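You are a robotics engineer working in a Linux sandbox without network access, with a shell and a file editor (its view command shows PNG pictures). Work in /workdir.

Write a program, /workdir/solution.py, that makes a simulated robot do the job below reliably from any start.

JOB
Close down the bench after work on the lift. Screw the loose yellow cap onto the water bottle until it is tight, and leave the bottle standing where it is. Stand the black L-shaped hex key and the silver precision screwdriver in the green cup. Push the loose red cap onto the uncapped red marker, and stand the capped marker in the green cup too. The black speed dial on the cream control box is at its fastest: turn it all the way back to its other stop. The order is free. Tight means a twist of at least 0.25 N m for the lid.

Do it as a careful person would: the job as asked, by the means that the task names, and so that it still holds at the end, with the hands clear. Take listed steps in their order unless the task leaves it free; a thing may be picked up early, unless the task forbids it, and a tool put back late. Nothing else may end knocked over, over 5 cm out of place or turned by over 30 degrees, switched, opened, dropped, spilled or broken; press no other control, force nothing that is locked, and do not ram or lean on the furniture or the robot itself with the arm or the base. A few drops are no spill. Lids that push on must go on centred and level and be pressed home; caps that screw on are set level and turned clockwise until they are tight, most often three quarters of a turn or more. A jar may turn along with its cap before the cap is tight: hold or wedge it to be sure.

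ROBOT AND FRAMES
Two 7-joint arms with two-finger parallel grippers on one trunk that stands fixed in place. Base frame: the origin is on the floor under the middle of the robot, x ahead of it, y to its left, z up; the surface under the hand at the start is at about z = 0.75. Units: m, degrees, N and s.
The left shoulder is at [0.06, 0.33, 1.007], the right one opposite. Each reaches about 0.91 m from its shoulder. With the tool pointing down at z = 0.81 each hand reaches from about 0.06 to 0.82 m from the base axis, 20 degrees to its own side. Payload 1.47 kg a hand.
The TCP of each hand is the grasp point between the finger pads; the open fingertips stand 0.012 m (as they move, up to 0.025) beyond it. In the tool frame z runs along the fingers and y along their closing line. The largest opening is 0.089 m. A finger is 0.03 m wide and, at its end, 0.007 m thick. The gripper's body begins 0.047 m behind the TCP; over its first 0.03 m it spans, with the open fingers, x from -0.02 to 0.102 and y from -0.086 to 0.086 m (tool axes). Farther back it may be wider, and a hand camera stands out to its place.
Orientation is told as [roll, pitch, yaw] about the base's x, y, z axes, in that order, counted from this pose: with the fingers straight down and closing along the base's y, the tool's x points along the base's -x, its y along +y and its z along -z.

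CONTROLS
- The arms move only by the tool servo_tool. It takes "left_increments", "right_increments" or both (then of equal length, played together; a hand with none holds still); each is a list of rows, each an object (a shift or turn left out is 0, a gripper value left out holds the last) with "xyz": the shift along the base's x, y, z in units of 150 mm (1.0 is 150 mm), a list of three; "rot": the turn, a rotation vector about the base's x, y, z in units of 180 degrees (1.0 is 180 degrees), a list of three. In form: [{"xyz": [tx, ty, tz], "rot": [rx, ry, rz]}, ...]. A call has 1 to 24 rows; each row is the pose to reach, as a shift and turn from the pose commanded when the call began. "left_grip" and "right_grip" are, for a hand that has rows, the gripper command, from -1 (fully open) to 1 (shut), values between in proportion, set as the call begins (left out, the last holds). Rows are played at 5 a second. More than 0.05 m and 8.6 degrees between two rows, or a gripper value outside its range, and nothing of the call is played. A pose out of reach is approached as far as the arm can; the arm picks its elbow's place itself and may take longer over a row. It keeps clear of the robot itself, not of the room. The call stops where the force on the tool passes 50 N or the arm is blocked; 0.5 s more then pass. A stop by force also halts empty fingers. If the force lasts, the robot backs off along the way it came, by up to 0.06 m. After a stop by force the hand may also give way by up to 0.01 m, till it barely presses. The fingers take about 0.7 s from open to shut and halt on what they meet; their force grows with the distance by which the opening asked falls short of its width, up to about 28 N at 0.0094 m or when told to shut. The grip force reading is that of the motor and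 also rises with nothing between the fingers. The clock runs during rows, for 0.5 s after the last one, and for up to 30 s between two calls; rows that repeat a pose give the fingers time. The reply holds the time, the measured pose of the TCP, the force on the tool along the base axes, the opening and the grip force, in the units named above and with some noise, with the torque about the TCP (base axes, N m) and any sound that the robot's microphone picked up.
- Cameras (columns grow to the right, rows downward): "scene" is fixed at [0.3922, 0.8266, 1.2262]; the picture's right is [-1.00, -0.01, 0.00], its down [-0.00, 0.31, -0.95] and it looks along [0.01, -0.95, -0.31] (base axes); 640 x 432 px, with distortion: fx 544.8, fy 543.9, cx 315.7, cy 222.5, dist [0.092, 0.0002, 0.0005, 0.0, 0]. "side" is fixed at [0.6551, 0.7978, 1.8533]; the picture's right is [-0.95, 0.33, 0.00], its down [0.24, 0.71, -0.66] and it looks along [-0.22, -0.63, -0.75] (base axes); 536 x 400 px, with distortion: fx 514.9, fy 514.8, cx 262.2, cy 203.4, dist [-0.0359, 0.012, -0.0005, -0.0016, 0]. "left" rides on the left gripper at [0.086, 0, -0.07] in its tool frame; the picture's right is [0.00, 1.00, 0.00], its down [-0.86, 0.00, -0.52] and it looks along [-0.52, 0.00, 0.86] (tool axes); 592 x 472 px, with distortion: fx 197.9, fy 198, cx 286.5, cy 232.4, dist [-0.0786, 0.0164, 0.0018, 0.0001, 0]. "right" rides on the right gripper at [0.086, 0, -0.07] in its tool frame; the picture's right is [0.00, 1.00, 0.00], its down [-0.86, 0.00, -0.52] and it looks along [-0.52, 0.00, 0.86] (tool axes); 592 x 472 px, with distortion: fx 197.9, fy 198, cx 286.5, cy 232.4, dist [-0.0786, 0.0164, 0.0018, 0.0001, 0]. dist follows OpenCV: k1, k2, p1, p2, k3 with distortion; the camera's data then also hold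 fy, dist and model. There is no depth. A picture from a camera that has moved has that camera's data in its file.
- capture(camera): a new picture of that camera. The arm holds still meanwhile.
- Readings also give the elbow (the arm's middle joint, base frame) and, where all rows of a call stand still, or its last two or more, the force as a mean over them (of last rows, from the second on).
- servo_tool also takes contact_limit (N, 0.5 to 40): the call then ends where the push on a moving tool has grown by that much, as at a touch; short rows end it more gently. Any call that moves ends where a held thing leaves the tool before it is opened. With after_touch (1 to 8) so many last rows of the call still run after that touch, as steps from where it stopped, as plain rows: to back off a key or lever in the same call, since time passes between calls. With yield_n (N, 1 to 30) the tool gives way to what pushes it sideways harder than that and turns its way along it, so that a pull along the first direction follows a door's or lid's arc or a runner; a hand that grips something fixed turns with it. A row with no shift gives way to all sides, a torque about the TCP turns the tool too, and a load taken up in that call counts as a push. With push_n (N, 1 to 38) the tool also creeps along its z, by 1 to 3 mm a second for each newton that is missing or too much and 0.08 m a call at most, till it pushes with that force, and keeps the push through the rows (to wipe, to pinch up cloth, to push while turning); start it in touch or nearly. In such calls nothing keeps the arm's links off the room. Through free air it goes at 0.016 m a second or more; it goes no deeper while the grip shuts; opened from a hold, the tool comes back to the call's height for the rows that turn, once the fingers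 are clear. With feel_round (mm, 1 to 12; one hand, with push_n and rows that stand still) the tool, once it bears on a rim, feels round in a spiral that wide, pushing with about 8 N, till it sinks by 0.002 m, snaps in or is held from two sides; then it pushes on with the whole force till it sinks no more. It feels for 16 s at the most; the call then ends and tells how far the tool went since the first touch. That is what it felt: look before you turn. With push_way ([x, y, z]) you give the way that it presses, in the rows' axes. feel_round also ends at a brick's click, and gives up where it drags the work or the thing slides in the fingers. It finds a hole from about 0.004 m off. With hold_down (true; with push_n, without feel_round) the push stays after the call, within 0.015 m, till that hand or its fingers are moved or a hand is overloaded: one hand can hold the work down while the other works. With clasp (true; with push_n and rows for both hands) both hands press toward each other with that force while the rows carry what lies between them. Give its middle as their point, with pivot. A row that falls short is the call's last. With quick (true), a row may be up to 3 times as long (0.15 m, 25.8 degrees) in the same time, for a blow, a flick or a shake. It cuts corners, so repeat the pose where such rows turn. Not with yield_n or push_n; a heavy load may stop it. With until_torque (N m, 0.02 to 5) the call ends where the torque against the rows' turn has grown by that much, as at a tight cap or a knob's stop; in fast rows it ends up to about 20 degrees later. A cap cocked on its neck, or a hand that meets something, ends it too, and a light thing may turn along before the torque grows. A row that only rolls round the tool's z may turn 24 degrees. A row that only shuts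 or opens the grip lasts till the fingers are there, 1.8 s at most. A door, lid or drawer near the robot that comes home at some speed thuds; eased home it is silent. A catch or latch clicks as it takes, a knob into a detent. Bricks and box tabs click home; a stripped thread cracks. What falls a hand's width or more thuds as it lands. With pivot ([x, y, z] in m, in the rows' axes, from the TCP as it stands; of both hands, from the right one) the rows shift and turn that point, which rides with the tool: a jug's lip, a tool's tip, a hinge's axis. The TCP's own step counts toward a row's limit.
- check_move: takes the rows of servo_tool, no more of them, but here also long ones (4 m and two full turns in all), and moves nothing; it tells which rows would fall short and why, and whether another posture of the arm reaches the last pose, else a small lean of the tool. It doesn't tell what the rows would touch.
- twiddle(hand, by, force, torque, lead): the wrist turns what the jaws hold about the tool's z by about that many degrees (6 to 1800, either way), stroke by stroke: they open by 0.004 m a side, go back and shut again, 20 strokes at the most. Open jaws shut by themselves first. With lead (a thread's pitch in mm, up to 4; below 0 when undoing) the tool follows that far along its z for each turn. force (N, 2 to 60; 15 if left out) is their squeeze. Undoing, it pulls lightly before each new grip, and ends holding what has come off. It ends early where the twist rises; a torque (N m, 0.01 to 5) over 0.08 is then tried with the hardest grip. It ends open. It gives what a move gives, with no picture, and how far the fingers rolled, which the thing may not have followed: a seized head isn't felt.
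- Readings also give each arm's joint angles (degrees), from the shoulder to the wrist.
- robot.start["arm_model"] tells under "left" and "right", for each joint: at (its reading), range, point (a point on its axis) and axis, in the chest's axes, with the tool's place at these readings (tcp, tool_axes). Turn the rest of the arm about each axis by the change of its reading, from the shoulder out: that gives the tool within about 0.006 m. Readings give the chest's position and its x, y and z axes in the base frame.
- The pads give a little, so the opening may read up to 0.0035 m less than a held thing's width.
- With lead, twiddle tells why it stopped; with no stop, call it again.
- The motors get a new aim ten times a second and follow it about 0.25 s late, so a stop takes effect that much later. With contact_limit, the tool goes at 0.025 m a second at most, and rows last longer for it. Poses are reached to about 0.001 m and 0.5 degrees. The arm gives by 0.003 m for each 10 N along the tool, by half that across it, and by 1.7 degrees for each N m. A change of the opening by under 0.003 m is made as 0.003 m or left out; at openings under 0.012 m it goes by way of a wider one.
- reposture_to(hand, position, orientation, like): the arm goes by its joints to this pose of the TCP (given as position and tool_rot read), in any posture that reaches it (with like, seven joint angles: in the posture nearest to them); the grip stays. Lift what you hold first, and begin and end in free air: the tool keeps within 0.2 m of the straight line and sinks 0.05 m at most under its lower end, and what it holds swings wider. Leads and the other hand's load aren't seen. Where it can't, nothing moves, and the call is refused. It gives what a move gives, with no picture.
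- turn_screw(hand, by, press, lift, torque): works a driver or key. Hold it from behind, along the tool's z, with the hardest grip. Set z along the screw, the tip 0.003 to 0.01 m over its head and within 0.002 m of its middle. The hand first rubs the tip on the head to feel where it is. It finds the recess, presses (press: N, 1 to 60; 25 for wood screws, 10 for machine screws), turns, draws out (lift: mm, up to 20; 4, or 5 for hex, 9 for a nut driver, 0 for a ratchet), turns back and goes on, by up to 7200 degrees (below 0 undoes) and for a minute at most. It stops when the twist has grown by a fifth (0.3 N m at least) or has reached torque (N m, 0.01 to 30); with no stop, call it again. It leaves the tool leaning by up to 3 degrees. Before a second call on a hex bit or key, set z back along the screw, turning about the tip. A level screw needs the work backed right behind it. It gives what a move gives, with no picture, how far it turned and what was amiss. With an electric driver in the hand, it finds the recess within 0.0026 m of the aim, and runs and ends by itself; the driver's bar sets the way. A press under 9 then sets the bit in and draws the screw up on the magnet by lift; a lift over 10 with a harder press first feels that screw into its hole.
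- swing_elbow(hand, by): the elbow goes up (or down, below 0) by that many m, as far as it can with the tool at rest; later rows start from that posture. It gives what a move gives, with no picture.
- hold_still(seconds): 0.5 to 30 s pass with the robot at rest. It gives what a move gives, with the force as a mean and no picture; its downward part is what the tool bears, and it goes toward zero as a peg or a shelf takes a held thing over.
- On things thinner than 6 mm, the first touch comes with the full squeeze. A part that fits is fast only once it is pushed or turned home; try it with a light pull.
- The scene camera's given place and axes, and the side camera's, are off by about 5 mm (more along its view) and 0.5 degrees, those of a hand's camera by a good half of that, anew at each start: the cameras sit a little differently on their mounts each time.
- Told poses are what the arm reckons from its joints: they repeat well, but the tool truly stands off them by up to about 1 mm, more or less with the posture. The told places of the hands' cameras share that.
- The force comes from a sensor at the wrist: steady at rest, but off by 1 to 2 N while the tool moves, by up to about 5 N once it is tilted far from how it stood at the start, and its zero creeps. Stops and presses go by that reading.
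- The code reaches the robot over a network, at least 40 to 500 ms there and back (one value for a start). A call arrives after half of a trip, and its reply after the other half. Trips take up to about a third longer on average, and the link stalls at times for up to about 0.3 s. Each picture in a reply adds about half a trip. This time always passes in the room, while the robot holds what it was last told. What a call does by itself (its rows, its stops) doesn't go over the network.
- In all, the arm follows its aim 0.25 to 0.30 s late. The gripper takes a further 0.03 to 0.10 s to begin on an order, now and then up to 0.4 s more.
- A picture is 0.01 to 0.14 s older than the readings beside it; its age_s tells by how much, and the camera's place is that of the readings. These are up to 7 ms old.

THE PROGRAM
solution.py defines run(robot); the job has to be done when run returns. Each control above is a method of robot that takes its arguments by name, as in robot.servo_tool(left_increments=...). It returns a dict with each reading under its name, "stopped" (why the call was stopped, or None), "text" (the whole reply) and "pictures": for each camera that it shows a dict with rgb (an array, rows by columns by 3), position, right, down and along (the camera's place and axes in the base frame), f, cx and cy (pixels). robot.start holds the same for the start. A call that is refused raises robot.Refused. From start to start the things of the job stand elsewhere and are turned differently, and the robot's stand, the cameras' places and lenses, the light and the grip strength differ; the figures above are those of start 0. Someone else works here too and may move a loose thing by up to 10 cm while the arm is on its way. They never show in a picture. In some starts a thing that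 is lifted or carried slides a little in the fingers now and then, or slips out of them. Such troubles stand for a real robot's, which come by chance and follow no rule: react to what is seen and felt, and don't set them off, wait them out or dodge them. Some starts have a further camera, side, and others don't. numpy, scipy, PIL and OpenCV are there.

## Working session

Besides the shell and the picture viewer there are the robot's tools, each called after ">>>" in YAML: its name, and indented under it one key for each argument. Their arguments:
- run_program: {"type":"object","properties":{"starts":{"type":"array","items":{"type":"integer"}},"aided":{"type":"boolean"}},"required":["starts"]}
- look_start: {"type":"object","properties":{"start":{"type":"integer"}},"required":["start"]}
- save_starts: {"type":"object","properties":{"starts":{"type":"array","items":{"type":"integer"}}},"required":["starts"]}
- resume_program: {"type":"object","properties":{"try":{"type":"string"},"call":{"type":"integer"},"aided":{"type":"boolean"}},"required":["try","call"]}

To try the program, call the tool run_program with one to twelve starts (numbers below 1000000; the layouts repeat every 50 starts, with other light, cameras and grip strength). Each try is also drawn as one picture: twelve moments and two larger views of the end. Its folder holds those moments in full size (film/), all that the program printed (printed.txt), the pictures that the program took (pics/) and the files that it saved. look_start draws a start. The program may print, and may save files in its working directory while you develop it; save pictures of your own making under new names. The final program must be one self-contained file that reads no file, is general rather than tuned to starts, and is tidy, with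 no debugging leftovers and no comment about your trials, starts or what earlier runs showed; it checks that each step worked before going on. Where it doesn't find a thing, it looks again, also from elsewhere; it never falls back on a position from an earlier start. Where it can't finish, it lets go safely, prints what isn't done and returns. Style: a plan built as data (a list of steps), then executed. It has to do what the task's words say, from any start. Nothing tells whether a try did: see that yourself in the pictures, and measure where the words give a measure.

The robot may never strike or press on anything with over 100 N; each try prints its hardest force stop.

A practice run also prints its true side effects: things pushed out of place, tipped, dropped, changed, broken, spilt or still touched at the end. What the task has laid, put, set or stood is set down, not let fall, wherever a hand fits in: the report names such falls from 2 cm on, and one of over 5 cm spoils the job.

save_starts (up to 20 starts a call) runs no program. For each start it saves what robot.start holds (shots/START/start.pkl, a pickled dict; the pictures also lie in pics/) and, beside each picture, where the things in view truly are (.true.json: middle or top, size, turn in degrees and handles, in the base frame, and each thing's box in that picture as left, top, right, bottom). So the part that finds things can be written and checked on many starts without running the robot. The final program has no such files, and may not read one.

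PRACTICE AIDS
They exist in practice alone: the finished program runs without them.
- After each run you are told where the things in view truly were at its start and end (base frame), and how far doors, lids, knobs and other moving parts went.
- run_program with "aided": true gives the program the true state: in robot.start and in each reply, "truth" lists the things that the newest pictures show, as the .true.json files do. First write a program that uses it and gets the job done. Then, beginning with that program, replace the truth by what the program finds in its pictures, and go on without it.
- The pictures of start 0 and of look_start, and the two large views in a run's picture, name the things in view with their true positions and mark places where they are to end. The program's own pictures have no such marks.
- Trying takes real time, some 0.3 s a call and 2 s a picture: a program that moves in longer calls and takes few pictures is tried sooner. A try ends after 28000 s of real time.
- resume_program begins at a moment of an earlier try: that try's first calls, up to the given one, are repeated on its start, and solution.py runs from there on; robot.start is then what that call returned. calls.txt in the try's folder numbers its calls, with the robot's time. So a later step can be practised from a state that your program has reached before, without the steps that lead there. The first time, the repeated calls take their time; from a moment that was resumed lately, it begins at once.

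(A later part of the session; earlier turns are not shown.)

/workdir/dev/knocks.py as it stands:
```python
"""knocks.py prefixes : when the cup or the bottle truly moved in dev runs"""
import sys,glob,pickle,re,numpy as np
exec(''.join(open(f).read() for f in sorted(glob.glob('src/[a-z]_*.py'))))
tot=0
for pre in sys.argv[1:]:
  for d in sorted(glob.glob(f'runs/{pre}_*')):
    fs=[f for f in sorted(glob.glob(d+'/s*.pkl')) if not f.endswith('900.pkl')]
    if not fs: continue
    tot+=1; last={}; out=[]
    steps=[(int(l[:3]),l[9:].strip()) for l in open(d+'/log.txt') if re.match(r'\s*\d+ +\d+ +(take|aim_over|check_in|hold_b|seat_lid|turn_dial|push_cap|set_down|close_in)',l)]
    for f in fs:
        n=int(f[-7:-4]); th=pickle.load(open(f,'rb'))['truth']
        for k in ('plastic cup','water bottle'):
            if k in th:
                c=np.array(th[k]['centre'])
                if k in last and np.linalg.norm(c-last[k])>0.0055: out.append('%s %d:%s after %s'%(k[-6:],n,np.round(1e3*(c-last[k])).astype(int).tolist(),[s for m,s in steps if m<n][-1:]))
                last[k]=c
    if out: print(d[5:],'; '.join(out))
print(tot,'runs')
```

>>> run_program:
  starts: [83,133,129,130,131,132,134,135,136,137,138,139]
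  aided: true

```text
start 83: the program ran to its end; ended at 576 s after 274 calls; force stops 0; side effects: none; picture: runs/046_start83/film.png
truly, at the start (base frame, m): water bottle middle [0.477, 0.131, 0.856], turned -22.0 degrees; hex key middle [0.504, 0.296, 0.752], turned -57.0 degrees; plastic cup middle [0.57, 0.1, 0.8], turned -90.0 degrees; permanent marker middle [0.449, 0.05, 0.759], turned -90.0 degrees; precision screwdriver middle [0.464, -0.077, 0.759], turned 33.0 degrees; speed dial middle [0.742, 0.047, 0.804], turned to 70.0 degrees (shut 0.0, open 70.0); marker cap middle [0.37, 0.211, 0.773], turned -90.0 degrees; short test block middle [0.65, 0.25, 0.787], turned -93.0 degrees
truly, at the end (base frame, m): water bottle middle [0.477, 0.131, 0.856], turned -22.0 degrees; hex key middle [0.551, 0.103, 0.801], turned -15.0 degrees; plastic cup middle [0.57, 0.1, 0.8], turned -90.0 degrees; permanent marker middle [0.576, 0.086, 0.813], turned 25.0 degrees; precision screwdriver middle [0.574, 0.113, 0.837], turned 98.0 degrees; speed dial middle [0.743, 0.046, 0.804], turned to -0.0 degrees (shut 0.0, open 70.0); network plug tab middle [0.434, -0.609, 0.77], turned to -0.0 degrees (shut 0.0, open 14.0); network plug middle [0.434, -0.608, 0.762], turned -174.0 degrees; ctrl key middle [0.43, -0.651, 0.774], slid to -0.0 (shut 0.0, open 0.002); fn key middle [0.432, -0.672, 0.774], slid to -0.0 (shut 0.0, open 0.002); shift key middle [0.449, -0.658, 0.774], slid to -0.0 (shut 0.0, open 0.002); caps key middle [0.467, -0.651, 0.774], slid to -0.0 (shut 0.0, open 0.002); super key middle [0.434, -0.69, 0.774], slid to -0.0 (shut 0.0, open 0.002); tab key middle [0.485, -0.647, 0.774], slid to -0.0 (shut 0.0, open 0.002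); z key middle [0.452, -0.688, 0.774], slid to -0.0 (shut 0.0, open 0.002); a key middle [0.47, -0.677, 0.774], slid to -0.0 (shut 0.0, open 0.002)
truly, parts that move: speed dial turns from 0 (shut) to 70 (open) degrees: 70 at the start, -0 to 70 on the way, -0 at the end; power switch turns from 0 (shut) to 20 (open) degrees: 20 at the start, 20 to 20 on the way, 20 at the end; down button slides from 0 (shut) to 3 (open) mm: -0 at the start, -0 to -0 on the way, -0 at the end; backtick key slides from 0 (shut) to 2 (open) mm: -0 at the start, -0 to -0 on the way, -0 at the end; ctrl key slides from 0 (shut) to 2 (open) mm: -0 at the start, -0 to -0 on the way, -0 at the end; probe button slides from 0 (shut) to 3 (open) mm: -0 at the start, -0 to -0 on the way, -0 at the end; up button slides from 0 (shut) to 3 (open) mm: -0 at the start, -0 to -0 on the way, -0 at the end; cycle button slides from 0 (shut) to 3 (open) mm: -0 at the start, -0 to -0 on the way, -0 at the end
stand the marker in the cup: could not take aim at the cup
done: screw the lid onto the bottle
done: turn the speed dial to slow
done: stand the hex key in the cup
done: make room round the cup
done: stand the screwdriver in the cup
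done: push the cap onto the marker
done: stand the marker in the cup

start 133: the program ran to its end; ended at 496 s after 234 calls; force stops 0; side effects: none; picture: runs/046_start133/film.png
truly, at the start (base frame, m): water bottle middle [0.477, 0.131, 0.856], turned -22.0 degrees; hex key middle [0.504, 0.296, 0.752], turned -57.0 degrees; plastic cup middle [0.57, 0.1, 0.8], turned -90.0 degrees; permanent marker middle [0.449, 0.05, 0.759], turned -90.0 degrees; precision screwdriver middle [0.464, -0.077, 0.759], turned 33.0 degrees; speed dial middle [0.742, 0.047, 0.804], turned to 70.0 degrees (shut 0.0, open 70.0); marker cap middle [0.37, 0.211, 0.773], turned -90.0 degrees; short test block middle [0.65, 0.25, 0.787], turned -93.0 degrees
truly, at the end (base frame, m): water bottle middle [0.477, 0.131, 0.856], turned -23.0 degrees; hex key middle [0.564, 0.096, 0.797], turned 16.0 degrees; plastic cup middle [0.57, 0.1, 0.8], turned -90.0 degrees; permanent marker middle [0.59, 0.101, 0.818], turned -40.0 degrees; precision screwdriver middle [0.565, 0.088, 0.837], turned 36.0 degrees; speed dial middle [0.741, 0.048, 0.804], turned to 0.0 degrees (shut 0.0, open 70.0); network plug tab middle [0.434, -0.609, 0.77], turned to -0.0 degrees (shut 0.0, open 14.0); network plug middle [0.434, -0.608, 0.762], turned -174.0 degrees; ctrl key middle [0.43, -0.651, 0.774], slid to -0.0 (shut 0.0, open 0.002); fn key middle [0.432, -0.672, 0.774], slid to -0.0 (shut 0.0, open 0.002); shift key middle [0.449, -0.658, 0.774], slid to -0.0 (shut 0.0, open 0.002); caps key middle [0.467, -0.651, 0.774], slid to -0.0 (shut 0.0, open 0.002); super key middle [0.434, -0.69, 0.774], slid to -0.0 (shut 0.0, open 0.002); tab key middle [0.485,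 -0.647, 0.774], slid to -0.0 (shut 0.0, open 0.002); z key middle [0.452, -0.688, 0.774], slid to -0.0 (shut 0.0, open 0.002); a key middle [0.47, -0.677, 0.774], slid to -0.0 (shut 0.0, open 0.002)
truly, parts that move: speed dial turns from 0 (shut) to 70 (open) degrees: 70 at the start, -0 to 70 on the way, 0 at the end; power switch turns from 0 (shut) to 20 (open) degrees: 20 at the start, 20 to 20 on the way, 20 at the end; down button slides from 0 (shut) to 3 (open) mm: -0 at the start, -0 to -0 on the way, -0 at the end; backtick key slides from 0 (shut) to 2 (open) mm: -0 at the start, -0 to -0 on the way, -0 at the end; ctrl key slides from 0 (shut) to 2 (open) mm: -0 at the start, -0 to -0 on the way, -0 at the end; probe button slides from 0 (shut) to 3 (open) mm: -0 at the start, -0 to -0 on the way, -0 at the end; up button slides from 0 (shut) to 3 (open) mm: -0 at the start, -0 to -0 on the way, -0 at the end; cycle button slides from 0 (shut) to 3 (open) mm: -0 at the start, -0 to -0 on the way, -0 at the end
done: screw the lid onto the bottle
done: turn the speed dial to slow
done: stand the hex key in the cup
done: make room round the cup
done: stand the screwdriver in the cup
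done: push the cap onto the marker
done: stand the marker in the cup

start 129: the program ran to its end; ended at 655 s after 332 calls; force stops 0; side effects: none; picture: runs/046_start129/film.png
truly, at the start (base frame, m): water bottle middle [0.37, -0.096, 0.856], turned -163.0 degrees; hex key middle [0.435, 0.171, 0.752], turned 68.0 degrees; plastic cup middle [0.525, -0.08, 0.8], turned 17.0 degrees; permanent marker middle [0.449, 0.05, 0.759], turned -90.0 degrees; precision screwdriver middle [0.393, -0.276, 0.759], turned -178.0 degrees; speed dial middle [0.742, 0.047, 0.804], turned to 70.0 degrees (shut 0.0, open 70.0); marker cap middle [0.37, 0.211, 0.773], turned -90.0 degrees
truly, at the end (base frame, m): water bottle middle [0.37, -0.096, 0.856], turned -164.0 degrees; hex key middle [0.534, -0.087, 0.8], turned 179.0 degrees; plastic cup middle [0.525, -0.08, 0.8], turned 17.0 degrees; permanent marker middle [0.511, -0.085, 0.813], turned 17.0 degrees; precision screwdriver middle [0.541, -0.078, 0.837], turned 0.0 degrees; speed dial middle [0.744, 0.046, 0.804], turned to 0.0 degrees (shut 0.0, open 70.0); network plug tab middle [0.434, -0.609, 0.77], turned to -0.0 degrees (shut 0.0, open 14.0); network plug middle [0.434, -0.608, 0.762], turned -174.0 degrees; ctrl key middle [0.43, -0.651, 0.774], slid to -0.0 (shut 0.0, open 0.002); fn key middle [0.432, -0.672, 0.774], slid to -0.0 (shut 0.0, open 0.002); shift key middle [0.449, -0.658, 0.774], slid to -0.0 (shut 0.0, open 0.002); caps key middle [0.467, -0.651, 0.774], slid to -0.0 (shut 0.0, open 0.002); super key middle [0.434, -0.69, 0.774], slid to -0.0 (shut 0.0, open 0.002); tab key middle [0.485, -0.647, 0.774], slid to -0.0 (shut 0.0, open 0.002); z key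 middle [0.452, -0.688, 0.774], slid to -0.0 (shut 0.0, open 0.002); a key middle [0.47, -0.677, 0.774], slid to -0.0 (shut 0.0, open 0.002)
truly, parts that move: speed dial turns from 0 (shut) to 70 (open) degrees: 70 at the start, -0 to 70 on the way, 0 at the end; power switch turns from 0 (shut) to 20 (open) degrees: 20 at the start, 20 to 20 on the way, 20 at the end; down button slides from 0 (shut) to 3 (open) mm: -0 at the start, -0 to -0 on the way, -0 at the end; backtick key slides from 0 (shut) to 2 (open) mm: -0 at the start, -0 to -0 on the way, -0 at the end; ctrl key slides from 0 (shut) to 2 (open) mm: -0 at the start, -0 to -0 on the way, -0 at the end; probe button slides from 0 (shut) to 3 (open) mm: -0 at the start, -0 to -0 on the way, -0 at the end; up button slides from 0 (shut) to 3 (open) mm: -0 at the start, -0 to -0 on the way, -0 at the end; cycle button slides from 0 (shut) to 3 (open) mm: -0 at the start, -0 to -0 on the way, -0 at the end
push the cap onto the marker: the marker slipped from the fingers
push the cap onto the marker: the marker is not to be seen
done: screw the lid onto the bottle
done: turn the speed dial to slow
done: stand the hex key in the cup
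done: make room round the cup
done: stand the screwdriver in the cup
done: push the cap onto the marker
done: stand the marker in the cup

start 130: the program ran to its end; ended at 530 s after 250 calls; force stops 0; side effects: none; picture: runs/046_start130/film.png
truly, at the start (base frame, m): water bottle middle [0.308, -0.178, 0.856], turned 118.0 degrees; hex key middle [0.391, 0.276, 0.752], turned 164.0 degrees; plastic cup middle [0.434, 0.142, 0.8], turned 116.0 degrees; permanent marker middle [0.399, 0.05, 0.759], turned -90.0 degrees; precision screwdriver middle [0.446, -0.179, 0.759], turned -121.0 degrees; speed dial middle [0.692, 0.047, 0.804], turned to 70.0 degrees (shut 0.0, open 70.0); marker cap middle [0.32, 0.211, 0.773], turned -90.0 degrees; short test block middle [0.6, 0.25, 0.787], turned -93.0 degrees
truly, at the end (base frame, m): water bottle middle [0.308, -0.178, 0.856], turned 117.0 degrees; hex key middle [0.449, 0.147, 0.801], turned 170.0 degrees; plastic cup middle [0.434, 0.142, 0.8], turned 116.0 degrees; permanent marker middle [0.437, 0.156, 0.813], turned -175.0 degrees; precision screwdriver middle [0.413, 0.136, 0.839], turned 161.0 degrees; speed dial middle [0.692, 0.048, 0.804], turned to 0.0 degrees (shut 0.0, open 70.0); network plug tab middle [0.384, -0.609, 0.77], turned to -0.0 degrees (shut 0.0, open 14.0); network plug middle [0.384, -0.608, 0.762], turned -174.0 degrees; ctrl key middle [0.38, -0.651, 0.774], slid to -0.0 (shut 0.0, open 0.002); shift key middle [0.399, -0.658, 0.774], slid to -0.0 (shut 0.0, open 0.002); fn key middle [0.382, -0.672, 0.774], slid to -0.0 (shut 0.0, open 0.002); caps key middle [0.417, -0.651, 0.774], slid to -0.0 (shut 0.0, open 0.002); tab key middle [0.435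, -0.647, 0.774], slid to -0.0 (shut 0.0, open 0.002); super key middle [0.384, -0.69, 0.774], slid to -0.0 (shut 0.0, open 0.002); lid middle [0.308, -0.178, 0.96], turned 27.0 degrees; backtick key middle [0.453, -0.64, 0.774], slid to -0.0 (shut 0.0, open 0.002)
truly, parts that move: speed dial turns from 0 (shut) to 70 (open) degrees: 70 at the start, -0 to 70 on the way, 0 at the end; power switch turns from 0 (shut) to 20 (open) degrees: 20 at the start, 20 to 20 on the way, 20 at the end; down button slides from 0 (shut) to 3 (open) mm: -0 at the start, -0 to -0 on the way, -0 at the end; probe button slides from 0 (shut) to 3 (open) mm: -0 at the start, -0 to -0 on the way, -0 at the end; up button slides from 0 (shut) to 3 (open) mm: -0 at the start, -0 to -0 on the way, -0 at the end; cycle button slides from 0 (shut) to 3 (open) mm: -0 at the start, -0 to -0 on the way, -0 at the end; emergency stop slides from 0 (shut) to 7 (open) mm: 0 at the start, 0 to 0 on the way, 0 at the end; backtick key slides from 0 (shut) to 2 (open) mm: -0 at the start, -0 to -0 on the way, -0 at the end
done: screw the lid onto the bottle
done: turn the speed dial to slow
done: stand the hex key in the cup
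done: make room round the cup
done: stand the screwdriver in the cup
done: push the cap onto the marker
done: stand the marker in the cup

start 131: the program ran to its end; ended at 614 s after 273 calls; force stops 0; side effects: none; picture: runs/046_start131/film.png
truly, at the start (base frame, m): water bottle middle [0.399, -0.055, 0.856], turned -23.0 degrees; hex key middle [0.55, 0.415, 0.752], turned -101.0 degrees; plastic cup middle [0.4, 0.182, 0.8], turned -156.0 degrees; permanent marker middle [0.449, 0.1, 0.759], turned -90.0 degrees; precision screwdriver middle [0.395, -0.21, 0.759], turned 86.0 degrees; speed dial middle [0.742, 0.097, 0.804], turned to 70.0 degrees (shut 0.0, open 70.0); marker cap middle [0.37, 0.261, 0.773], turned -90.0 degrees
truly, at the end (base frame, m): water bottle middle [0.399, -0.055, 0.856], turned -24.0 degrees; hex key middle [0.412, 0.186, 0.798], turned -126.0 degrees; plastic cup middle [0.402, 0.181, 0.8], turned -157.0 degrees; permanent marker middle [0.392, 0.163, 0.818], turned 65.0 degrees; precision screwdriver middle [0.415, 0.199, 0.836], turned 92.0 degrees; speed dial middle [0.743, 0.096, 0.804], turned to -0.0 degrees (shut 0.0, open 70.0); network plug tab middle [0.434, -0.559, 0.77], turned to -0.0 degrees (shut 0.0, open 14.0); ctrl key middle [0.43, -0.601, 0.774], slid to -0.0 (shut 0.0, open 0.002); network plug middle [0.434, -0.558, 0.762], turned -174.0 degrees; fn key middle [0.432, -0.622, 0.774], slid to -0.0 (shut 0.0, open 0.002); shift key middle [0.449, -0.608, 0.774], slid to -0.0 (shut 0.0, open 0.002); super key middle [0.434, -0.64, 0.774], slid to -0.0 (shut 0.0, open 0.002); caps key middle [0.467, -0.601, 0.774], slid to -0.0 (shut 0.0, open 0.002); z key middle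 [0.452, -0.638, 0.774], slid to -0.0 (shut 0.0, open 0.002); alt key middle [0.436, -0.659, 0.774], slid to -0.0 (shut 0.0, open 0.002); tab key middle [0.485, -0.597, 0.774], slid to -0.0 (shut 0.0, open 0.002)
truly, parts that move: speed dial turns from 0 (shut) to 70 (open) degrees: 70 at the start, -0 to 70 on the way, -0 at the end; power switch turns from 0 (shut) to 20 (open) degrees: 20 at the start, 20 to 20 on the way, 20 at the end; down button slides from 0 (shut) to 3 (open) mm: -0 at the start, -0 to -0 on the way, -0 at the end; probe button slides from 0 (shut) to 3 (open) mm: -0 at the start, -0 to -0 on the way, -0 at the end; up button slides from 0 (shut) to 3 (open) mm: -0 at the start, -0 to -0 on the way, -0 at the end; ctrl key slides from 0 (shut) to 2 (open) mm: -0 at the start, -0 to -0 on the way, -0 at the end; backtick key slides from 0 (shut) to 2 (open) mm: -0 at the start, -0 to -0 on the way, -0 at the end; tab key slides from 0 (shut) to 2 (open) mm: -0 at the start, -0 to -0 on the way, -0 at the end
done: screw the lid onto the bottle
done: turn the speed dial to slow
done: stand the hex key in the cup
done: make room round the cup
done: stand the screwdriver in the cup
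done: push the cap onto the marker
done: stand the marker in the cup

start 132: the program ran to its end; ended at 506 s after 220 calls; force stops 0; side effects: none; picture: runs/046_start132/film.png
truly, at the start (base frame, m): water bottle middle [0.407, -0.141, 0.856], turned -3.0 degrees; hex key middle [0.455, 0.377, 0.752], turned 127.0 degrees; plastic cup middle [0.53, -0.136, 0.8], turned 78.0 degrees; permanent marker middle [0.449, 0.05, 0.759], turned -90.0 degrees; precision screwdriver middle [0.514, -0.231, 0.759], turned -13.0 degrees; speed dial middle [0.742, 0.047, 0.804], turned to 70.0 degrees (shut 0.0, open 70.0); marker cap middle [0.37, 0.211, 0.773], turned -90.0 degrees
truly, at the end (base frame, m): water bottle middle [0.407, -0.141, 0.856], turned -3.0 degrees; hex key middle [0.516, -0.145, 0.801], turned 17.0 degrees; plastic cup middle [0.53, -0.136, 0.8], turned 78.0 degrees; permanent marker middle [0.509, -0.142, 0.818], turned -3.0 degrees; precision screwdriver middle [0.549, -0.126, 0.838], turned 1.0 degrees; speed dial middle [0.742, 0.047, 0.804], turned to 0.0 degrees (shut 0.0, open 70.0); network plug tab middle [0.434, -0.609, 0.77], turned to -0.0 degrees (shut 0.0, open 14.0); network plug middle [0.434, -0.608, 0.762], turned -174.0 degrees; ctrl key middle [0.43, -0.651, 0.774], slid to -0.0 (shut 0.0, open 0.002); fn key middle [0.432, -0.672, 0.774], slid to -0.0 (shut 0.0, open 0.002); shift key middle [0.449, -0.658, 0.774], slid to -0.0 (shut 0.0, open 0.002); caps key middle [0.467, -0.651, 0.774], slid to -0.0 (shut 0.0, open 0.002); super key middle [0.434, -0.69, 0.774], slid to -0.0 (shut 0.0, open 0.002); tab key middle [0.485, -0.647, 0.774], slid to -0.0 (shut 0.0, open 0.002); z key middle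 [0.452, -0.688, 0.774], slid to -0.0 (shut 0.0, open 0.002); a key middle [0.47, -0.677, 0.774], slid to -0.0 (shut 0.0, open 0.002)
truly, parts that move: speed dial turns from 0 (shut) to 70 (open) degrees: 70 at the start, -0 to 70 on the way, 0 at the end; power switch turns from 0 (shut) to 20 (open) degrees: 20 at the start, 20 to 20 on the way, 20 at the end; down button slides from 0 (shut) to 3 (open) mm: -0 at the start, -0 to -0 on the way, -0 at the end; backtick key slides from 0 (shut) to 2 (open) mm: -0 at the start, -0 to -0 on the way, -0 at the end; ctrl key slides from 0 (shut) to 2 (open) mm: -0 at the start, -0 to -0 on the way, -0 at the end; probe button slides from 0 (shut) to 3 (open) mm: -0 at the start, -0 to -0 on the way, -0 at the end; up button slides from 0 (shut) to 3 (open) mm: -0 at the start, -0 to -0 on the way, -0 at the end; cycle button slides from 0 (shut) to 3 (open) mm: -0 at the start, -0 to -0 on the way, -0 at the end
done: screw the lid onto the bottle
done: turn the speed dial to slow
done: stand the hex key in the cup
done: make room round the cup
done: stand the screwdriver in the cup
done: push the cap onto the marker
done: stand the marker in the cup

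start 134: the program ran to its end; ended at 637 s after 271 calls; force stops 0; side effects: none; picture: runs/046_start134/film.png
truly, at the start (base frame, m): water bottle middle [0.28, -0.139, 0.856], turned 109.0 degrees; hex key middle [0.359, 0.273, 0.752], turned 111.0 degrees; plastic cup middle [0.484, 0.114, 0.8], turned 90.0 degrees; permanent marker middle [0.399, 0.0, 0.759], turned -90.0 degrees; precision screwdriver middle [0.387, -0.26, 0.759], turned 73.0 degrees; speed dial middle [0.692, -0.003, 0.804], turned to 70.0 degrees (shut 0.0, open 70.0); marker cap middle [0.32, 0.161, 0.773], turned -90.0 degrees; usb stick middle [0.564, -0.117, 0.754], turned -20.0 degrees; lid middle [0.6, -0.2, 0.756], turned -90.0 degrees
truly, at the end (base frame, m): water bottle middle [0.281, -0.139, 0.856], turned 107.0 degrees; hex key middle [0.475, 0.116, 0.797], turned 13.0 degrees; plastic cup middle [0.484, 0.114, 0.8], turned 90.0 degrees; permanent marker middle [0.5, 0.124, 0.818], turned 77.0 degrees; precision screwdriver middle [0.473, 0.132, 0.836], turned 88.0 degrees; speed dial middle [0.692, -0.003, 0.804], turned to -0.0 degrees (shut 0.0, open 70.0); network plug tab middle [0.384, -0.659, 0.77], turned to -0.0 degrees (shut 0.0, open 14.0); network plug middle [0.384, -0.658, 0.762], turned -174.0 degrees; ctrl key middle [0.38, -0.701, 0.774], slid to -0.0 (shut 0.0, open 0.002); shift key middle [0.399, -0.708, 0.774], slid to -0.0 (shut 0.0, open 0.002); caps key middle [0.417, -0.701, 0.774], slid to -0.0 (shut 0.0, open 0.002); fn key middle [0.382, -0.722, 0.774], slid to -0.0 (shut 0.0, open 0.002); tab key middle [0.435, -0.697, 0.774], slid to -0.0 (shut 0.0, open 0.002); backtick key middle [0.453, -0.69, 0.774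], slid to -0.0 (shut 0.0, open 0.002); super key middle [0.384, -0.74, 0.774], slid to -0.0 (shut 0.0, open 0.002); esc key middle [0.469, -0.688, 0.774], slid to -0.0 (shut 0.0, open 0.002)
truly, parts that move: speed dial turns from 0 (shut) to 70 (open) degrees: 70 at the start, -0 to 70 on the way, -0 at the end; power switch turns from 0 (shut) to 20 (open) degrees: 20 at the start, 20 to 20 on the way, 20 at the end; down button slides from 0 (shut) to 3 (open) mm: -0 at the start, -0 to -0 on the way, -0 at the end; probe button slides from 0 (shut) to 3 (open) mm: -0 at the start, -0 to -0 on the way, -0 at the end; up button slides from 0 (shut) to 3 (open) mm: -0 at the start, -0 to -0 on the way, -0 at the end; cycle button slides from 0 (shut) to 3 (open) mm: -0 at the start, -0 to -0 on the way, -0 at the end; emergency stop slides from 0 (shut) to 7 (open) mm: 0 at the start, 0 to 0 on the way, 0 at the end; tab key slides from 0 (shut) to 2 (open) mm: -0 at the start, -0 to -0 on the way, -0 at the end
done: screw the lid onto the bottle
done: turn the speed dial to slow
done: stand the hex key in the cup
done: make room round the cup
done: stand the screwdriver in the cup
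done: push the cap onto the marker
done: stand the marker in the cup

start 135: the program ran to its end; ended at 692 s after 307 calls; force stops 0; side effects: none; picture: runs/046_start135/film.png
truly, at the start (base frame, m): water bottle middle [0.323, 0.023, 0.856], turned -37.0 degrees; hex key middle [0.389, 0.342, 0.752], turned 79.0 degrees; plastic cup middle [0.492, -0.039, 0.8], turned 89.0 degrees; permanent marker middle [0.399, 0.1, 0.759], turned -90.0 degrees; precision screwdriver middle [0.442, -0.226, 0.759], turned -136.0 degrees; speed dial middle [0.692, 0.097, 0.804], turned to 70.0 degrees (shut 0.0, open 70.0); marker cap middle [0.32, 0.261, 0.773], turned -90.0 degrees; short test block middle [0.6, 0.3, 0.787], turned -93.0 degrees; usb stick middle [0.564, -0.017, 0.754], turned -20.0 degrees; lid middle [0.6, -0.1, 0.756], turned -90.0 degrees; middle test block middle [0.68, 0.315, 0.795], turned -88.0 degrees; power switch middle [0.692, 0.218, 0.798], turned to 20.0 degrees (shut 0.0, open 20.0); down button middle [0.688, 0.173, 0.798], slid to -0.0 (shut 0.0, open 0.003); probe button middle [0.691, 0.14, 0.798], slid to -0.0 (shut 0.0, open 0.003); up button middle [0.716, 0.176, 0.798], slid to -0.0 (shut 0.0, open 0.003)
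truly, at the end (base frame, m): water bottle middle [0.323, 0.023, 0.856], turned -38.0 degrees; hex key middle [0.502, -0.032, 0.801], turned 155.0 degrees; plastic cup middle [0.493, -0.039, 0.8], turned 89.0 degrees; permanent marker middle [0.501, -0.025, 0.813], turned 95.0 degrees; precision screwdriver middle [0.509, -0.052, 0.836], turned -8.0 degrees; speed dial middle [0.692, 0.097, 0.804], turned to 0.0 degrees (shut 0.0, open 70.0); network plug tab middle [0.384, -0.559, 0.77], turned to -0.0 degrees (shut 0.0, open 14.0); ctrl key middle [0.38, -0.601, 0.774], slid to -0.0 (shut 0.0, open 0.002); network plug middle [0.384, -0.558, 0.762], turned -174.0 degrees; fn key middle [0.382, -0.622, 0.774], slid to -0.0 (shut 0.0, open 0.002); shift key middle [0.399, -0.608, 0.774], slid to -0.0 (shut 0.0, open 0.002); caps key middle [0.417, -0.601, 0.774], slid to -0.0 (shut 0.0, open 0.002); super key middle [0.384, -0.64, 0.774], slid to -0.0 (shut 0.0, open 0.002); tab key middle [0.435, -0.597, 0.774], slid to -0.0 (shut 0.0, open 0.002); z key middle [0.403, -0.638, 0.774], slid to -0.0 (shut 0.0, open 0.002); a key middle [0.42, -0.627, 0.774], slid to -0.0 (shut 0.0, open 0.002)
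truly, parts that move: speed dial turns from 0 (shut) to 70 (open) degrees: 70 at the start, -0 to 70 on the way, 0 at the end; power switch turns from 0 (shut) to 20 (open) degrees: 20 at the start, 20 to 20 on the way, 20 at the end; down button slides from 0 (shut) to 3 (open) mm: -0 at the start, -0 to -0 on the way, -0 at the end; probe button slides from 0 (shut) to 3 (open) mm: -0 at the start, -0 to -0 on the way, -0 at the end; up button slides from 0 (shut) to 3 (open) mm: -0 at the start, -0 to -0 on the way, -0 at the end; cycle button slides from 0 (shut) to 3 (open) mm: -0 at the start, -0 to -0 on the way, -0 at the end; esc key slides from 0 (shut) to 2 (open) mm: -0 at the start, -0 to -0 on the way, -0 at the end; backtick key slides from 0 (shut) to 2 (open) mm: -0 at the start, -0 to -0 on the way, -0 at the end
stand the hex key in the cup: the key slipped from the fingers
stand the hex key in the cup: the key slipped from the fingers
stand the hex key in the cup: the key slipped from the fingers
done: screw the lid onto the bottle
done: turn the speed dial to slow
done: stand the hex key in the cup
done: make room round the cup
done: stand the screwdriver in the cup
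done: push the cap onto the marker
done: stand the marker in the cup

start 136: the program ran to its end; ended at 701 s after 310 calls; force stops 0; side effects: none; picture: runs/046_start136/film.png
truly, at the start (base frame, m): water bottle middle [0.516, 0.014, 0.856], turned -166.0 degrees; hex key middle [0.408, 0.396, 0.752], turned -152.0 degrees; plastic cup middle [0.385, 0.201, 0.8], turned -100.0 degrees; permanent marker middle [0.399, 0.05, 0.759], turned -90.0 degrees; precision screwdriver middle [0.35, -0.175, 0.759], turned 10.0 degrees; speed dial middle [0.692, 0.047, 0.804], turned to 70.0 degrees (shut 0.0, open 70.0); marker cap middle [0.32, 0.211, 0.773], turned -90.0 degrees
truly, at the end (base frame, m): water bottle middle [0.516, 0.014, 0.856], turned -166.0 degrees; hex key middle [0.386, 0.213, 0.8], turned -61.0 degrees; plastic cup middle [0.385, 0.201, 0.8], turned -101.0 degrees; permanent marker middle [0.381, 0.187, 0.813], turned -69.0 degrees; precision screwdriver middle [0.385, 0.212, 0.837], turned 69.0 degrees; speed dial middle [0.692, 0.047, 0.804], turned to 0.0 degrees (shut 0.0, open 70.0); network plug tab middle [0.384, -0.609, 0.77], turned to -0.0 degrees (shut 0.0, open 14.0); network plug middle [0.384, -0.608, 0.762], turned -174.0 degrees; ctrl key middle [0.38, -0.651, 0.774], slid to -0.0 (shut 0.0, open 0.002); shift key middle [0.399, -0.658, 0.774], slid to -0.0 (shut 0.0, open 0.002); fn key middle [0.382, -0.672, 0.774], slid to -0.0 (shut 0.0, open 0.002); caps key middle [0.417, -0.651, 0.774], slid to -0.0 (shut 0.0, open 0.002); tab key middle [0.435, -0.647, 0.774], slid to -0.0 (shut 0.0, open 0.002); super key middle [0.384, -0.69, 0.774], slid to -0.0 (shut 0.0, open 0.002); backtick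 key middle [0.453, -0.64, 0.774], slid to -0.0 (shut 0.0, open 0.002); z key middle [0.402, -0.688, 0.774], slid to -0.0 (shut 0.0, open 0.002)
truly, parts that move: speed dial turns from 0 (shut) to 70 (open) degrees: 70 at the start, -0 to 70 on the way, 0 at the end; power switch turns from 0 (shut) to 20 (open) degrees: 20 at the start, 20 to 20 on the way, 20 at the end; down button slides from 0 (shut) to 3 (open) mm: -0 at the start, -0 to -0 on the way, -0 at the end; probe button slides from 0 (shut) to 3 (open) mm: -0 at the start, -0 to -0 on the way, -0 at the end; up button slides from 0 (shut) to 3 (open) mm: -0 at the start, -0 to -0 on the way, -0 at the end; cycle button slides from 0 (shut) to 3 (open) mm: -0 at the start, -0 to -0 on the way, -0 at the end; emergency stop slides from 0 (shut) to 7 (open) mm: 0 at the start, 0 to 0 on the way, 0 at the end; ctrl key slides from 0 (shut) to 2 (open) mm: -0 at the start, -0 to -0 on the way, -0 at the end
done: screw the lid onto the bottle
done: turn the speed dial to slow
done: stand the hex key in the cup
done: make room round the cup
done: stand the screwdriver in the cup
done: push the cap onto the marker
done: stand the marker in the cup

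start 137: the program ran to its end; ended at 649 s after 301 calls; force stops 0; side effects: none; picture: runs/046_start137/film.png
truly, at the start (base frame, m): water bottle middle [0.494, -0.06, 0.856], turned 90.0 degrees; hex key middle [0.355, 0.329, 0.752], turned -125.0 degrees; plastic cup middle [0.415, 0.153, 0.8], turned 79.0 degrees; permanent marker middle [0.399, 0.05, 0.759], turned -90.0 degrees; precision screwdriver middle [0.343, -0.182, 0.759], turned -112.0 degrees; speed dial middle [0.692, 0.047, 0.804], turned to 70.0 degrees (shut 0.0, open 70.0); marker cap middle [0.32, 0.211, 0.773], turned -90.0 degrees; short test block middle [0.6, 0.25, 0.787], turned -93.0 degrees; middle test block middle [0.68, 0.265, 0.795], turned -88.0 degrees; power switch middle [0.692, 0.168, 0.798], turned to 20.0 degrees (shut 0.0, open 20.0); down button middle [0.688, 0.123, 0.798], slid to -0.0 (shut 0.0, open 0.003); probe button middle [0.691, 0.09, 0.798], slid to -0.0 (shut 0.0, open 0.003); up button middle [0.716, 0.126, 0.798], slid to -0.0 (shut 0.0, open 0.003)
truly, at the end (base frame, m): water bottle middle [0.493, -0.06, 0.856], turned 90.0 degrees; hex key middle [0.398, 0.148, 0.8], turned -8.0 degrees; plastic cup middle [0.415, 0.153, 0.8], turned 79.0 degrees; permanent marker middle [0.423, 0.162, 0.813], turned 119.0 degrees; precision screwdriver middle [0.422, 0.138, 0.837], turned -67.0 degrees; speed dial middle [0.692, 0.047, 0.804], turned to -0.0 degrees (shut 0.0, open 70.0); network plug tab middle [0.384, -0.609, 0.77], turned to -0.0 degrees (shut 0.0, open 14.0); network plug middle [0.384, -0.608, 0.762], turned -174.0 degrees; ctrl key middle [0.38, -0.651, 0.774], slid to -0.0 (shut 0.0, open 0.002); shift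 key middle [0.399, -0.658, 0.774], slid to -0.0 (shut 0.0, open 0.002); fn key middle [0.382, -0.672, 0.774], slid to -0.0 (shut 0.0, open 0.002); caps key middle [0.417, -0.651, 0.774], slid to -0.0 (shut 0.0, open 0.002); tab key middle [0.435, -0.647, 0.774], slid to -0.0 (shut 0.0, open 0.002); super key middle [0.384, -0.69, 0.774], slid to -0.0 (shut 0.0, open 0.002); backtick key middle [0.453, -0.64, 0.774], slid to -0.0 (shut 0.0, open 0.002); z key middle [0.402, -0.688, 0.774], slid to -0.0 (shut 0.0, open 0.002)
truly, parts that move: speed dial turns from 0 (shut) to 70 (open) degrees: 70 at the start, -0 to 70 on the way, -0 at the end; power switch turns from 0 (shut) to 20 (open) degrees: 20 at the start, 20 to 20 on the way, 20 at the end; down button slides from 0 (shut) to 3 (open) mm: -0 at the start, -0 to -0 on the way, -0 at the end; probe button slides from 0 (shut) to 3 (open) mm: -0 at the start, -0 to -0 on the way, -0 at the end; up button slides from 0 (shut) to 3 (open) mm: -0 at the start, -0 to -0 on the way, -0 at the end; cycle button slides from 0 (shut) to 3 (open) mm: -0 at the start, -0 to -0 on the way, -0 at the end; emergency stop slides from 0 (shut) to 7 (open) mm: 0 at the start, 0 to 0 on the way, 0 at the end; esc key slides from 0 (shut) to 2 (open) mm: -0 at the start, -0 to -0 on the way, -0 at the end
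stand the hex key in the cup: the key slipped from the fingers
done: screw the lid onto the bottle
done: turn the speed dial to slow
done: stand the hex key in the cup
done: make room round the cup
done: stand the screwdriver in the cup
done: push the cap onto the marker
done: stand the marker in the cup

start 138: the program ran to its end; ended at 696 s after 358 calls; force stops 0; side effects: none; picture: runs/046_start138/film.png
truly, at the start (base frame, m): water bottle middle [0.411, -0.074, 0.856], turned -135.0 degrees; hex key middle [0.309, 0.18, 0.752], turned 37.0 degrees; plastic cup middle [0.507, 0.261, 0.8], turned 26.0 degrees; permanent marker middle [0.399, 0.1, 0.759], turned -90.0 degrees; precision screwdriver middle [0.307, -0.148, 0.759], turned 64.0 degrees; speed dial middle [0.692, 0.097, 0.804], turned to 70.0 degrees (shut 0.0, open 70.0); marker cap middle [0.32, 0.261, 0.773], turned -90.0 degrees; short test block middle [0.6, 0.3, 0.787], turned -93.0 degrees; middle test block middle [0.68, 0.315, 0.795], turned -88.0 degrees; power switch middle [0.692, 0.218, 0.798], turned to 20.0 degrees (shut 0.0, open 20.0); down button middle [0.688, 0.173, 0.798], slid to -0.0 (shut 0.0, open 0.003)
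truly, at the end (base frame, m): water bottle middle [0.411, -0.074, 0.856], turned -135.0 degrees; hex key middle [0.499, 0.25, 0.798], turned 84.0 degrees; plastic cup middle [0.507, 0.261, 0.8], turned 26.0 degrees; permanent marker middle [0.501, 0.251, 0.813], turned -6.0 degrees; precision screwdriver middle [0.501, 0.285, 0.841], turned 82.0 degrees; speed dial middle [0.692, 0.097, 0.804], turned to 0.0 degrees (shut 0.0, open 70.0); network plug tab middle [0.384, -0.559, 0.77], turned to -0.0 degrees (shut 0.0, open 14.0); ctrl key middle [0.38, -0.601, 0.774], slid to -0.0 (shut 0.0, open 0.002); network plug middle [0.384, -0.558, 0.762], turned -174.0 degrees; fn key middle [0.382, -0.622, 0.774], slid to -0.0 (shut 0.0, open 0.002); shift key middle [0.399, -0.608, 0.774], slid to -0.0 (shut 0.0, open 0.002); caps key middle [0.417, -0.601, 0.774], slid to -0.0 (shut 0.0, open 0.002); super key middle [0.384, -0.64, 0.774], slid to -0.0 (shut 0.0, open 0.002); tab key middle [0.435, -0.597, 0.774], slid to -0.0 (shut 0.0, open 0.002); z key middle [0.403, -0.638, 0.774], slid to -0.0 (shut 0.0, open 0.002); a key middle [0.42, -0.627, 0.774], slid to -0.0 (shut 0.0, open 0.002)
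truly, parts that move: speed dial turns from 0 (shut) to 70 (open) degrees: 70 at the start, -0 to 70 on the way, 0 at the end; power switch turns from 0 (shut) to 20 (open) degrees: 20 at the start, 20 to 20 on the way, 20 at the end; down button slides from 0 (shut) to 3 (open) mm: -0 at the start, -0 to -0 on the way, -0 at the end; probe button slides from 0 (shut) to 3 (open) mm: -0 at the start, -0 to -0 on the way, -0 at the end; up button slides from 0 (shut) to 3 (open) mm: -0 at the start, -0 to -0 on the way, -0 at the end; cycle button slides from 0 (shut) to 3 (open) mm: -0 at the start, -0 to -0 on the way, -0 at the end; backtick key slides from 0 (shut) to 2 (open) mm: -0 at the start, -0 to -0 on the way, -0 at the end; tab key slides from 0 (shut) to 2 (open) mm: -0 at the start, -0 to -0 on the way, -0 at the end
screw the lid onto the bottle: the lid slipped from the fingers
screw the lid onto the bottle: the lid slipped from the fingers
push the cap onto the marker: the marker slipped from the fingers
done: screw the lid onto the bottle
done: turn the speed dial to slow
done: stand the hex key in the cup
done: make room round the cup
done: stand the screwdriver in the cup
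done: push the cap onto the marker
done: stand the marker in the cup

start 139: the program ran to its end; ended at 798 s after 314 calls; force stops 0; side effects: none; picture: runs/046_start139/film.png
truly, at the start (base frame, m): water bottle middle [0.352, -0.097, 0.856], turned 135.0 degrees; hex key middle [0.564, 0.203, 0.752], turned -22.0 degrees; plastic cup middle [0.443, 0.131, 0.8], turned 40.0 degrees; permanent marker middle [0.449, 0.0, 0.759], turned -90.0 degrees; precision screwdriver middle [0.46, -0.287, 0.759], turned 96.0 degrees; speed dial middle [0.742, -0.003, 0.804], turned to 70.0 degrees (shut 0.0, open 70.0); marker cap middle [0.37, 0.161, 0.773], turned -90.0 degrees
truly, at the end (base frame, m): water bottle middle [0.352, -0.097, 0.856], turned 135.0 degrees; hex key middle [0.427, 0.14, 0.796], turned -84.0 degrees; plastic cup middle [0.429, 0.134, 0.8], turned 42.0 degrees; permanent marker middle [0.424, 0.113, 0.818], turned -101.0 degrees; precision screwdriver middle [0.445, 0.125, 0.834], turned -33.0 degrees; speed dial middle [0.742, -0.003, 0.804], turned to 0.0 degrees (shut 0.0, open 70.0); network plug tab middle [0.434, -0.659, 0.77], turned to -0.0 degrees (shut 0.0, open 14.0); network plug middle [0.434, -0.658, 0.762], turned -174.0 degrees; ctrl key middle [0.43, -0.701, 0.774], slid to -0.0 (shut 0.0, open 0.002); shift key middle [0.449, -0.708, 0.774], slid to -0.0 (shut 0.0, open 0.002); fn key middle [0.432, -0.722, 0.774], slid to -0.0 (shut 0.0, open 0.002); caps key middle [0.467, -0.701, 0.774], slid to -0.0 (shut 0.0, open 0.002); tab key middle [0.485, -0.697, 0.774], slid to -0.0 (shut 0.0, open 0.002); super key middle [0.434, -0.74, 0.774], slid to -0.0 (shut 0.0, open 0.002); backtick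 key middle [0.503, -0.69, 0.774], slid to -0.0 (shut 0.0, open 0.002); z key middle [0.452, -0.738, 0.774], slid to -0.0 (shut 0.0, open 0.002)
truly, parts that move: speed dial turns from 0 (shut) to 70 (open) degrees: 70 at the start, -0 to 70 on the way, 0 at the end; power switch turns from 0 (shut) to 20 (open) degrees: 20 at the start, 20 to 20 on the way, 20 at the end; down button slides from 0 (shut) to 3 (open) mm: -0 at the start, -0 to -0 on the way, -0 at the end; probe button slides from 0 (shut) to 3 (open) mm: -0 at the start, -0 to -0 on the way, -0 at the end; up button slides from 0 (shut) to 3 (open) mm: -0 at the start, -0 to -0 on the way, -0 at the end; cycle button slides from 0 (shut) to 3 (open) mm: -0 at the start, -0 to -0 on the way, -0 at the end; emergency stop slides from 0 (shut) to 7 (open) mm: 0 at the start, 0 to 0 on the way, 0 at the end; esc key slides from 0 (shut) to 2 (open) mm: -0 at the start, -0 to -0 on the way, -0 at the end
done: screw the lid onto the bottle
done: turn the speed dial to slow
done: stand the hex key in the cup
done: make room round the cup
done: stand the screwdriver in the cup
done: push the cap onto the marker
done: stand the marker in the cup
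```

```bash
cd /workdir; W=190 dev/L 046_start139 "stand_in_cup screwdriver" 140 | grep -v "cap in marker\|gap " | cut -c1-170 | grep -v "load marker\|load cap \|push_n\|refit marker\|refit cap"; echo ------; W=190 dev/L 046_start83 "stand_in_cup capped" 30 | cut -c1-170
```

```text
191  482 stand_in_cup screwdriver
191  482  take screwdriver
193  505  close_in right screwdriver
194  505  refit screwdriver at [460,-287,758] err [-0.3,-0.3,-0.5] dyaw 0.2
197  510  refit screwdriver at [460,-287,758] err [-0.2,0.5,-0.5] dyaw -0.1
200  517  . r 1 rows {right_grip: 1.0} -> [457.1,-261.2,781.7] op 15.8 F [0.1,-0.5,0.4] M [0.12,0.01,0.01] 
201  519  aim_over_cup right
209  541  load screwdriver match 0.76 at [471,110,966] err [1,-0.8,9.6] tilt 21/83 grip [39.7,-2,105.2] [-0.47,0.02,-0.89]
209  541  refit cup at [441,130,800] err [-1.5,0.6,0] tilt 0/0
219  566  load screwdriver match 0.70 at [449,141,956] err [-0.5,1.6,6.6] tilt 29/63 grip [76.7,-1.3,77] [-0.82,0.01,-0.57]
219  566  refit cup at [441,130,800] err [-1.9,1.2,0] tilt 0/0
229  591  load screwdriver match 0.79 at [475,115,954] err [5.9,-3.4,1.9] tilt 24/86 grip [41.1,-4.2,114.9] [-0.46,0.05,-0.89]
229  591  refit cup at [442,130,800] err [-1.1,0.9,0] tilt 0/0
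236  609  check_in_cup screwdriver right
243  626  refit cup at [431,133,800] err [2.3,-1,0] tilt 0/0
243  626  in cup screwdriver sure 0.75 at [447,124,835] err [2,0.5,-0.2] tilt 22/68
243  626  in cup key sure 0.38 at [428,140,798] err [1.4,-0.1,1.9] tilt 21/117
243  626 cap_marker
243  626  take marker
247  645  close_in left marker
254  657  . l 1 rows {left_grip: 1.0} -> [430.1,0.6,778.8] op 17.5 F [-0.1,0.1,0.1] M [0.02,-0.01,-0.01] 
256  661  lifted inward [472,8,849]
256  661  take cap
261  675  close_in right cap
268  687  . r 1 rows {right_grip: 1.0} -> [620.4,-329.1,798] op 20.1 F [0.6,-0.8,0.4] M [0.13,0.1,-0.01] 
280  714  push_cap left right
285  724  keep_capped_marker left right
287  732 stand_in_cup capped marker
287  732  aim_over_cup right
297  754  load capped marker match 0.73 at [409,117,990] err [-1.4,1.6,0.1] tilt 7/8 grip [-8,-0.1,136.7] [0.07,0,-1]
297  754  refit cup at [428,134,800] err [-1,0.3,0] tilt 0/0
302  769  . r 14 rows {cl: 2.0} -> [407.2,116.7,895.7] op 20.1 F [0.3,-0.9,1.1] M [0.12,0.04,0.03] ST9 the force  []
305  774  check_in_cup capped marker right
311  787  refit cup at [430,135,800] err [0.6,0.5,0] tilt 0/0
311  787  in cup capped marker sure 0.75 at [428,117,813] err [4.2,3.8,-5.3] tilt 10/5
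311  787  in cup screwdriver sure 0.68 at [446,127,834] err [1.2,1.9,0.2] tilt 23/68
311  787  in cup key sure 0.41 at [426,146,799] err [-0.9,6.5,2.6] tilt 18/117
311  787 withdraw
314  798 END wall 926 cpu 142
------
208  443 stand_in_cup capped marker
208  443  aim_over_cup left
218  464  load capped marker match 0.75 at [565,69,1001] err [-0.8,0.1,1.4] tilt 6/7 grip [-6.8,0.2,134.6] [0.07,-0,-1]
218  464  refit cup at [570,101,800] err [-0.2,1.2,0] tilt 0/0
230  488  load capped marker match 0.63 at [560,77,999] err [0.1,-0.2,0.5] tilt 5/4 grip [-8.3,-0.4,136.3] [0.05,0,-1]
230  488  refit cup at [571,100,800] err [0.6,0.1,0] tilt 0/0
238  502  load capped marker match 0.61 at [565,74,999] err [0.4,1.5,0.1] tilt 5/5 grip [-9.5,-0.4,136.9] [0.06,0,-1]
238  502  refit cup at [570,100,800] err [0,-0,0] tilt 0/0
246  517  load capped marker match 0.64 at [569,71,1000] err [0.4,1.7,-0.2] tilt 6/4 grip [-10,-0.7,136.5] [0.06,0.01,-1]
246  517  refit cup at [570,100,800] err [-0,-0,0] tilt 0/0
246  517  TROUBLE could not take aim at the cup
246  517 recover
246  517 stand_in_cup capped marker
246  517  aim_over_cup left
257  536  load capped marker match 0.66 at [580,72,1001] err [-1.1,0,0.7] tilt 5/4 grip [-9.1,0.1,135.7] [0.06,-0,-1]
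257  536  refit cup at [569,100,800] err [-1.1,-0.3,0] tilt 0/0
262  550  . l 15 rows {cl: 2.0} -> [578.7,74.9,890.6] op 17.9 F [-0.1,-0.3,0.7] M [0.04,0,0] ST13 the force  []
265  554  check_in_cup capped marker left
272  568  refit cup at [570,100,800] err [-0.1,-0.2,0] tilt 0/0
272  568  in cup capped marker sure 0.74 at [577,84,812] err [0.8,-1.7,-0.8] tilt 1/0
272  568  in cup screwdriver sure 0.79 at [574,115,839] err [0.3,2.2,2.3] tilt 7/90
272  568  in cup key sure 0.45 at [551,104,801] err [0.2,0.6,-0.4] tilt 4/83
272  568 withdraw
274  576 END wall 776 cpu 105
```

```bash
cd /workdir && W=190 dev/L 046_start135 "stand_in_cup key" 70 | cut -c1-170 | grep -v "found \|clutter"; python dev/knocks.py 046 2>&1 | tail -20
```

```text
 84  181 stand_in_cup key
 84  181  take key
 89  201  close_in left key
 90  201  refit key at [389,342,753] err [0.2,0.1,0.8] dyaw 0.8
 93  205  refit key at [389,341,753] err [-0.2,-1.1,0.8] dyaw 0.9
 97  213  . l 8 rows {push_n: 3,push_way: [-0,-0,-1]} -> [395.3,291.9,778] op 12.7 F [-0.8,0.8,2.9] M [0.02,0.03,0.05] 
 98  214  . l 1 rows {left_grip: 1.0} -> [395.4,291.7,777.7] op 5.7 F [-0.4,0.6,2.3] M [0,0,0.04] 
 99  216  aim_over_cup left
102  226  . l 21 rows {} -> [479,65.4,965.1] op 0.0 F [0.3,0.4,-0.4] M [-0.03,0.03,0.02] ST7 the held t thud []
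103  229  TROUBLE the key slipped from the fingers
103  229 recover
104  230 stand_in_cup key
104  230  survey
111  244  take key
116  263  close_in left key
117  263  refit key at [435,206,753] err [-0.8,-0.7,0.8] dyaw 0.2
120  268  refit key at [435,206,753] err [-0.7,-0.8,0.8] dyaw 0.2
124  276  . l 8 rows {push_n: 3,push_way: [-0,-0,-1]} -> [475.8,221,779] op 12.7 F [-1.3,0.6,2.8] M [-0.04,-0.02,0.03] 
125  277  . l 1 rows {left_grip: 1.0} -> [476,220.5,778.7] op 5.9 F [0.3,1.3,1.7] M [-0.09,-0.02,0.03] 
126  279  . l 5 rows {} -> [475.2,220.4,847.8] op 0.0 F [0.2,0.3,-0.9] M [-0.1,0.04,-0.01] ST5 the held t  []
127  283  TROUBLE the key slipped from the fingers
127  283 recover
128  284 stand_in_cup key
128  284  survey
135  298  take key
139  326  close_in left key
140  326  refit key at [436,214,753] err [-0.4,-0.6,0.8] dyaw -0.0
143  330  refit key at [435,214,753] err [-0.8,-0.6,0.8] dyaw 0.2
147  339  . l 8 rows {push_n: 3,push_way: [-0,-0,-1]} -> [410.7,180.1,778.2] op 12.7 F [-1,1.2,2.5] M [-0.01,-0.01,0] 
148  340  . l 1 rows {left_grip: 1.0} -> [410.9,180.1,778] op 6.5 F [-0.3,1.3,2.2] M [-0.03,-0.03,-0.02] 
149  342  . l 5 rows {} -> [410,180.2,846.2] op 0.0 F [0.3,0.9,-1] M [-0.02,-0.04,-0.02] ST5 the held t  []
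150  346  TROUBLE the key slipped from the fingers
150  346 recover
151  347 stand_in_cup key
151  347  survey
157  355  take key
161  382  close_in left key
162  382  refit key at [430,227,753] err [-0.3,-0.4,0.8] dyaw -0.5
165  386  refit key at [429,226,753] err [-1,-0.6,0.8] dyaw -0.3
169  394  . l 8 rows {push_n: 3,push_way: [-0,-0,-1]} -> [402.4,193.9,778.4] op 13.5 F [-1.7,1,2.7] M [0.02,-0.06,-0.03] 
170  396  . l 1 rows {left_grip: 1.0} -> [402.5,193.9,778.1] op 6.5 F [-0.7,0.9,1.8] M [0.01,-0.08,-0.03] 
171  397  aim_over_cup left
179  417  load key match 0.75 at [522,-32,929] err [1.5,1.1,1] tilt 3/91 grip [-21.2,0.1,13.2] [0.67,0,0.74]
179  417  refit cup at [492,-40,800] err [0.5,-0.6,0] tilt 0/0
186  432  check_in_cup key left
192  446  refit cup at [492,-39,800] err [-0.6,0.2,0] tilt 0/0
192  446  in cup key sure 0.56 at [501,-31,802] err [-1.2,0.7,0.7] tilt 33/108
192  446 clear_round_cup
192  446  let_go
192  446 stand_in_cup screwdriver
192  446  take screwdriver
195  466  close_in left screwdriver
196  466  refit screwdriver at [441,-228,758] err [-1,-1.9,-0.5] dyaw 0.4
199  471  refit screwdriver at [441,-227,758] err [-0.6,-0.5,-0.5] dyaw 0.1
202  477  . l 1 rows {left_grip: 1.0} -> [423.9,-239.9,784.9] op 15.9 F [-0.1,0.4,-0.1] M [-0.06,-0.03,-0.03] 
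203  478  aim_over_cup left
209  490  load screwdriver match 0.68 at [505,-73,959] err [0.4,0.1,4] tilt 9/84 grip [73.4,-1.1,81.6] [-0.83,0.01,-0.56]
209  490  refit cup at [492,-39,800] err [-0.7,0.5,0] tilt 0/0
213  501  . l 14 rows {cl: 2.0} -> [493.6,-39,865.7] op 15.9 F [-0.2,0.5,-0.5] M [-0.14,-0.05,0.02] ST10 the force  []
216  505  check_in_cup screwdriver left
222  518  refit cup at [492,-39,800] err [-0.5,0.3,0] tilt 0/0
222  518  in cup screwdriver sure 0.63 at [497,-60,838] err [1.1,0.8,1.4] tilt 13/82
222  518  in cup key sure 0.45 at [496,-31,802] err [-5.7,1,1.4] tilt 28/108
222  518 cap_marker
222  518  take marker
228  537  close_in right marker
229  537  refit marker at [400,100,759] err [0.8,-0.1,0] dyaw 0.2
232  542  refit marker at [400,100,759] err [0.6,0.3,0] dyaw 0.0
235  548  . r 1 rows {right_grip: 1.0} -> [373.2,100.7,778.9] op 17.5 F [-0.1,0.6,-0.1] M [-0.1,-0.01,0.02] 
237  550  lifted inward [418,114,849]
046_start139 ic cup 234:[-12, 4, 2] after ['aim_over_cup right']
12 runs
```

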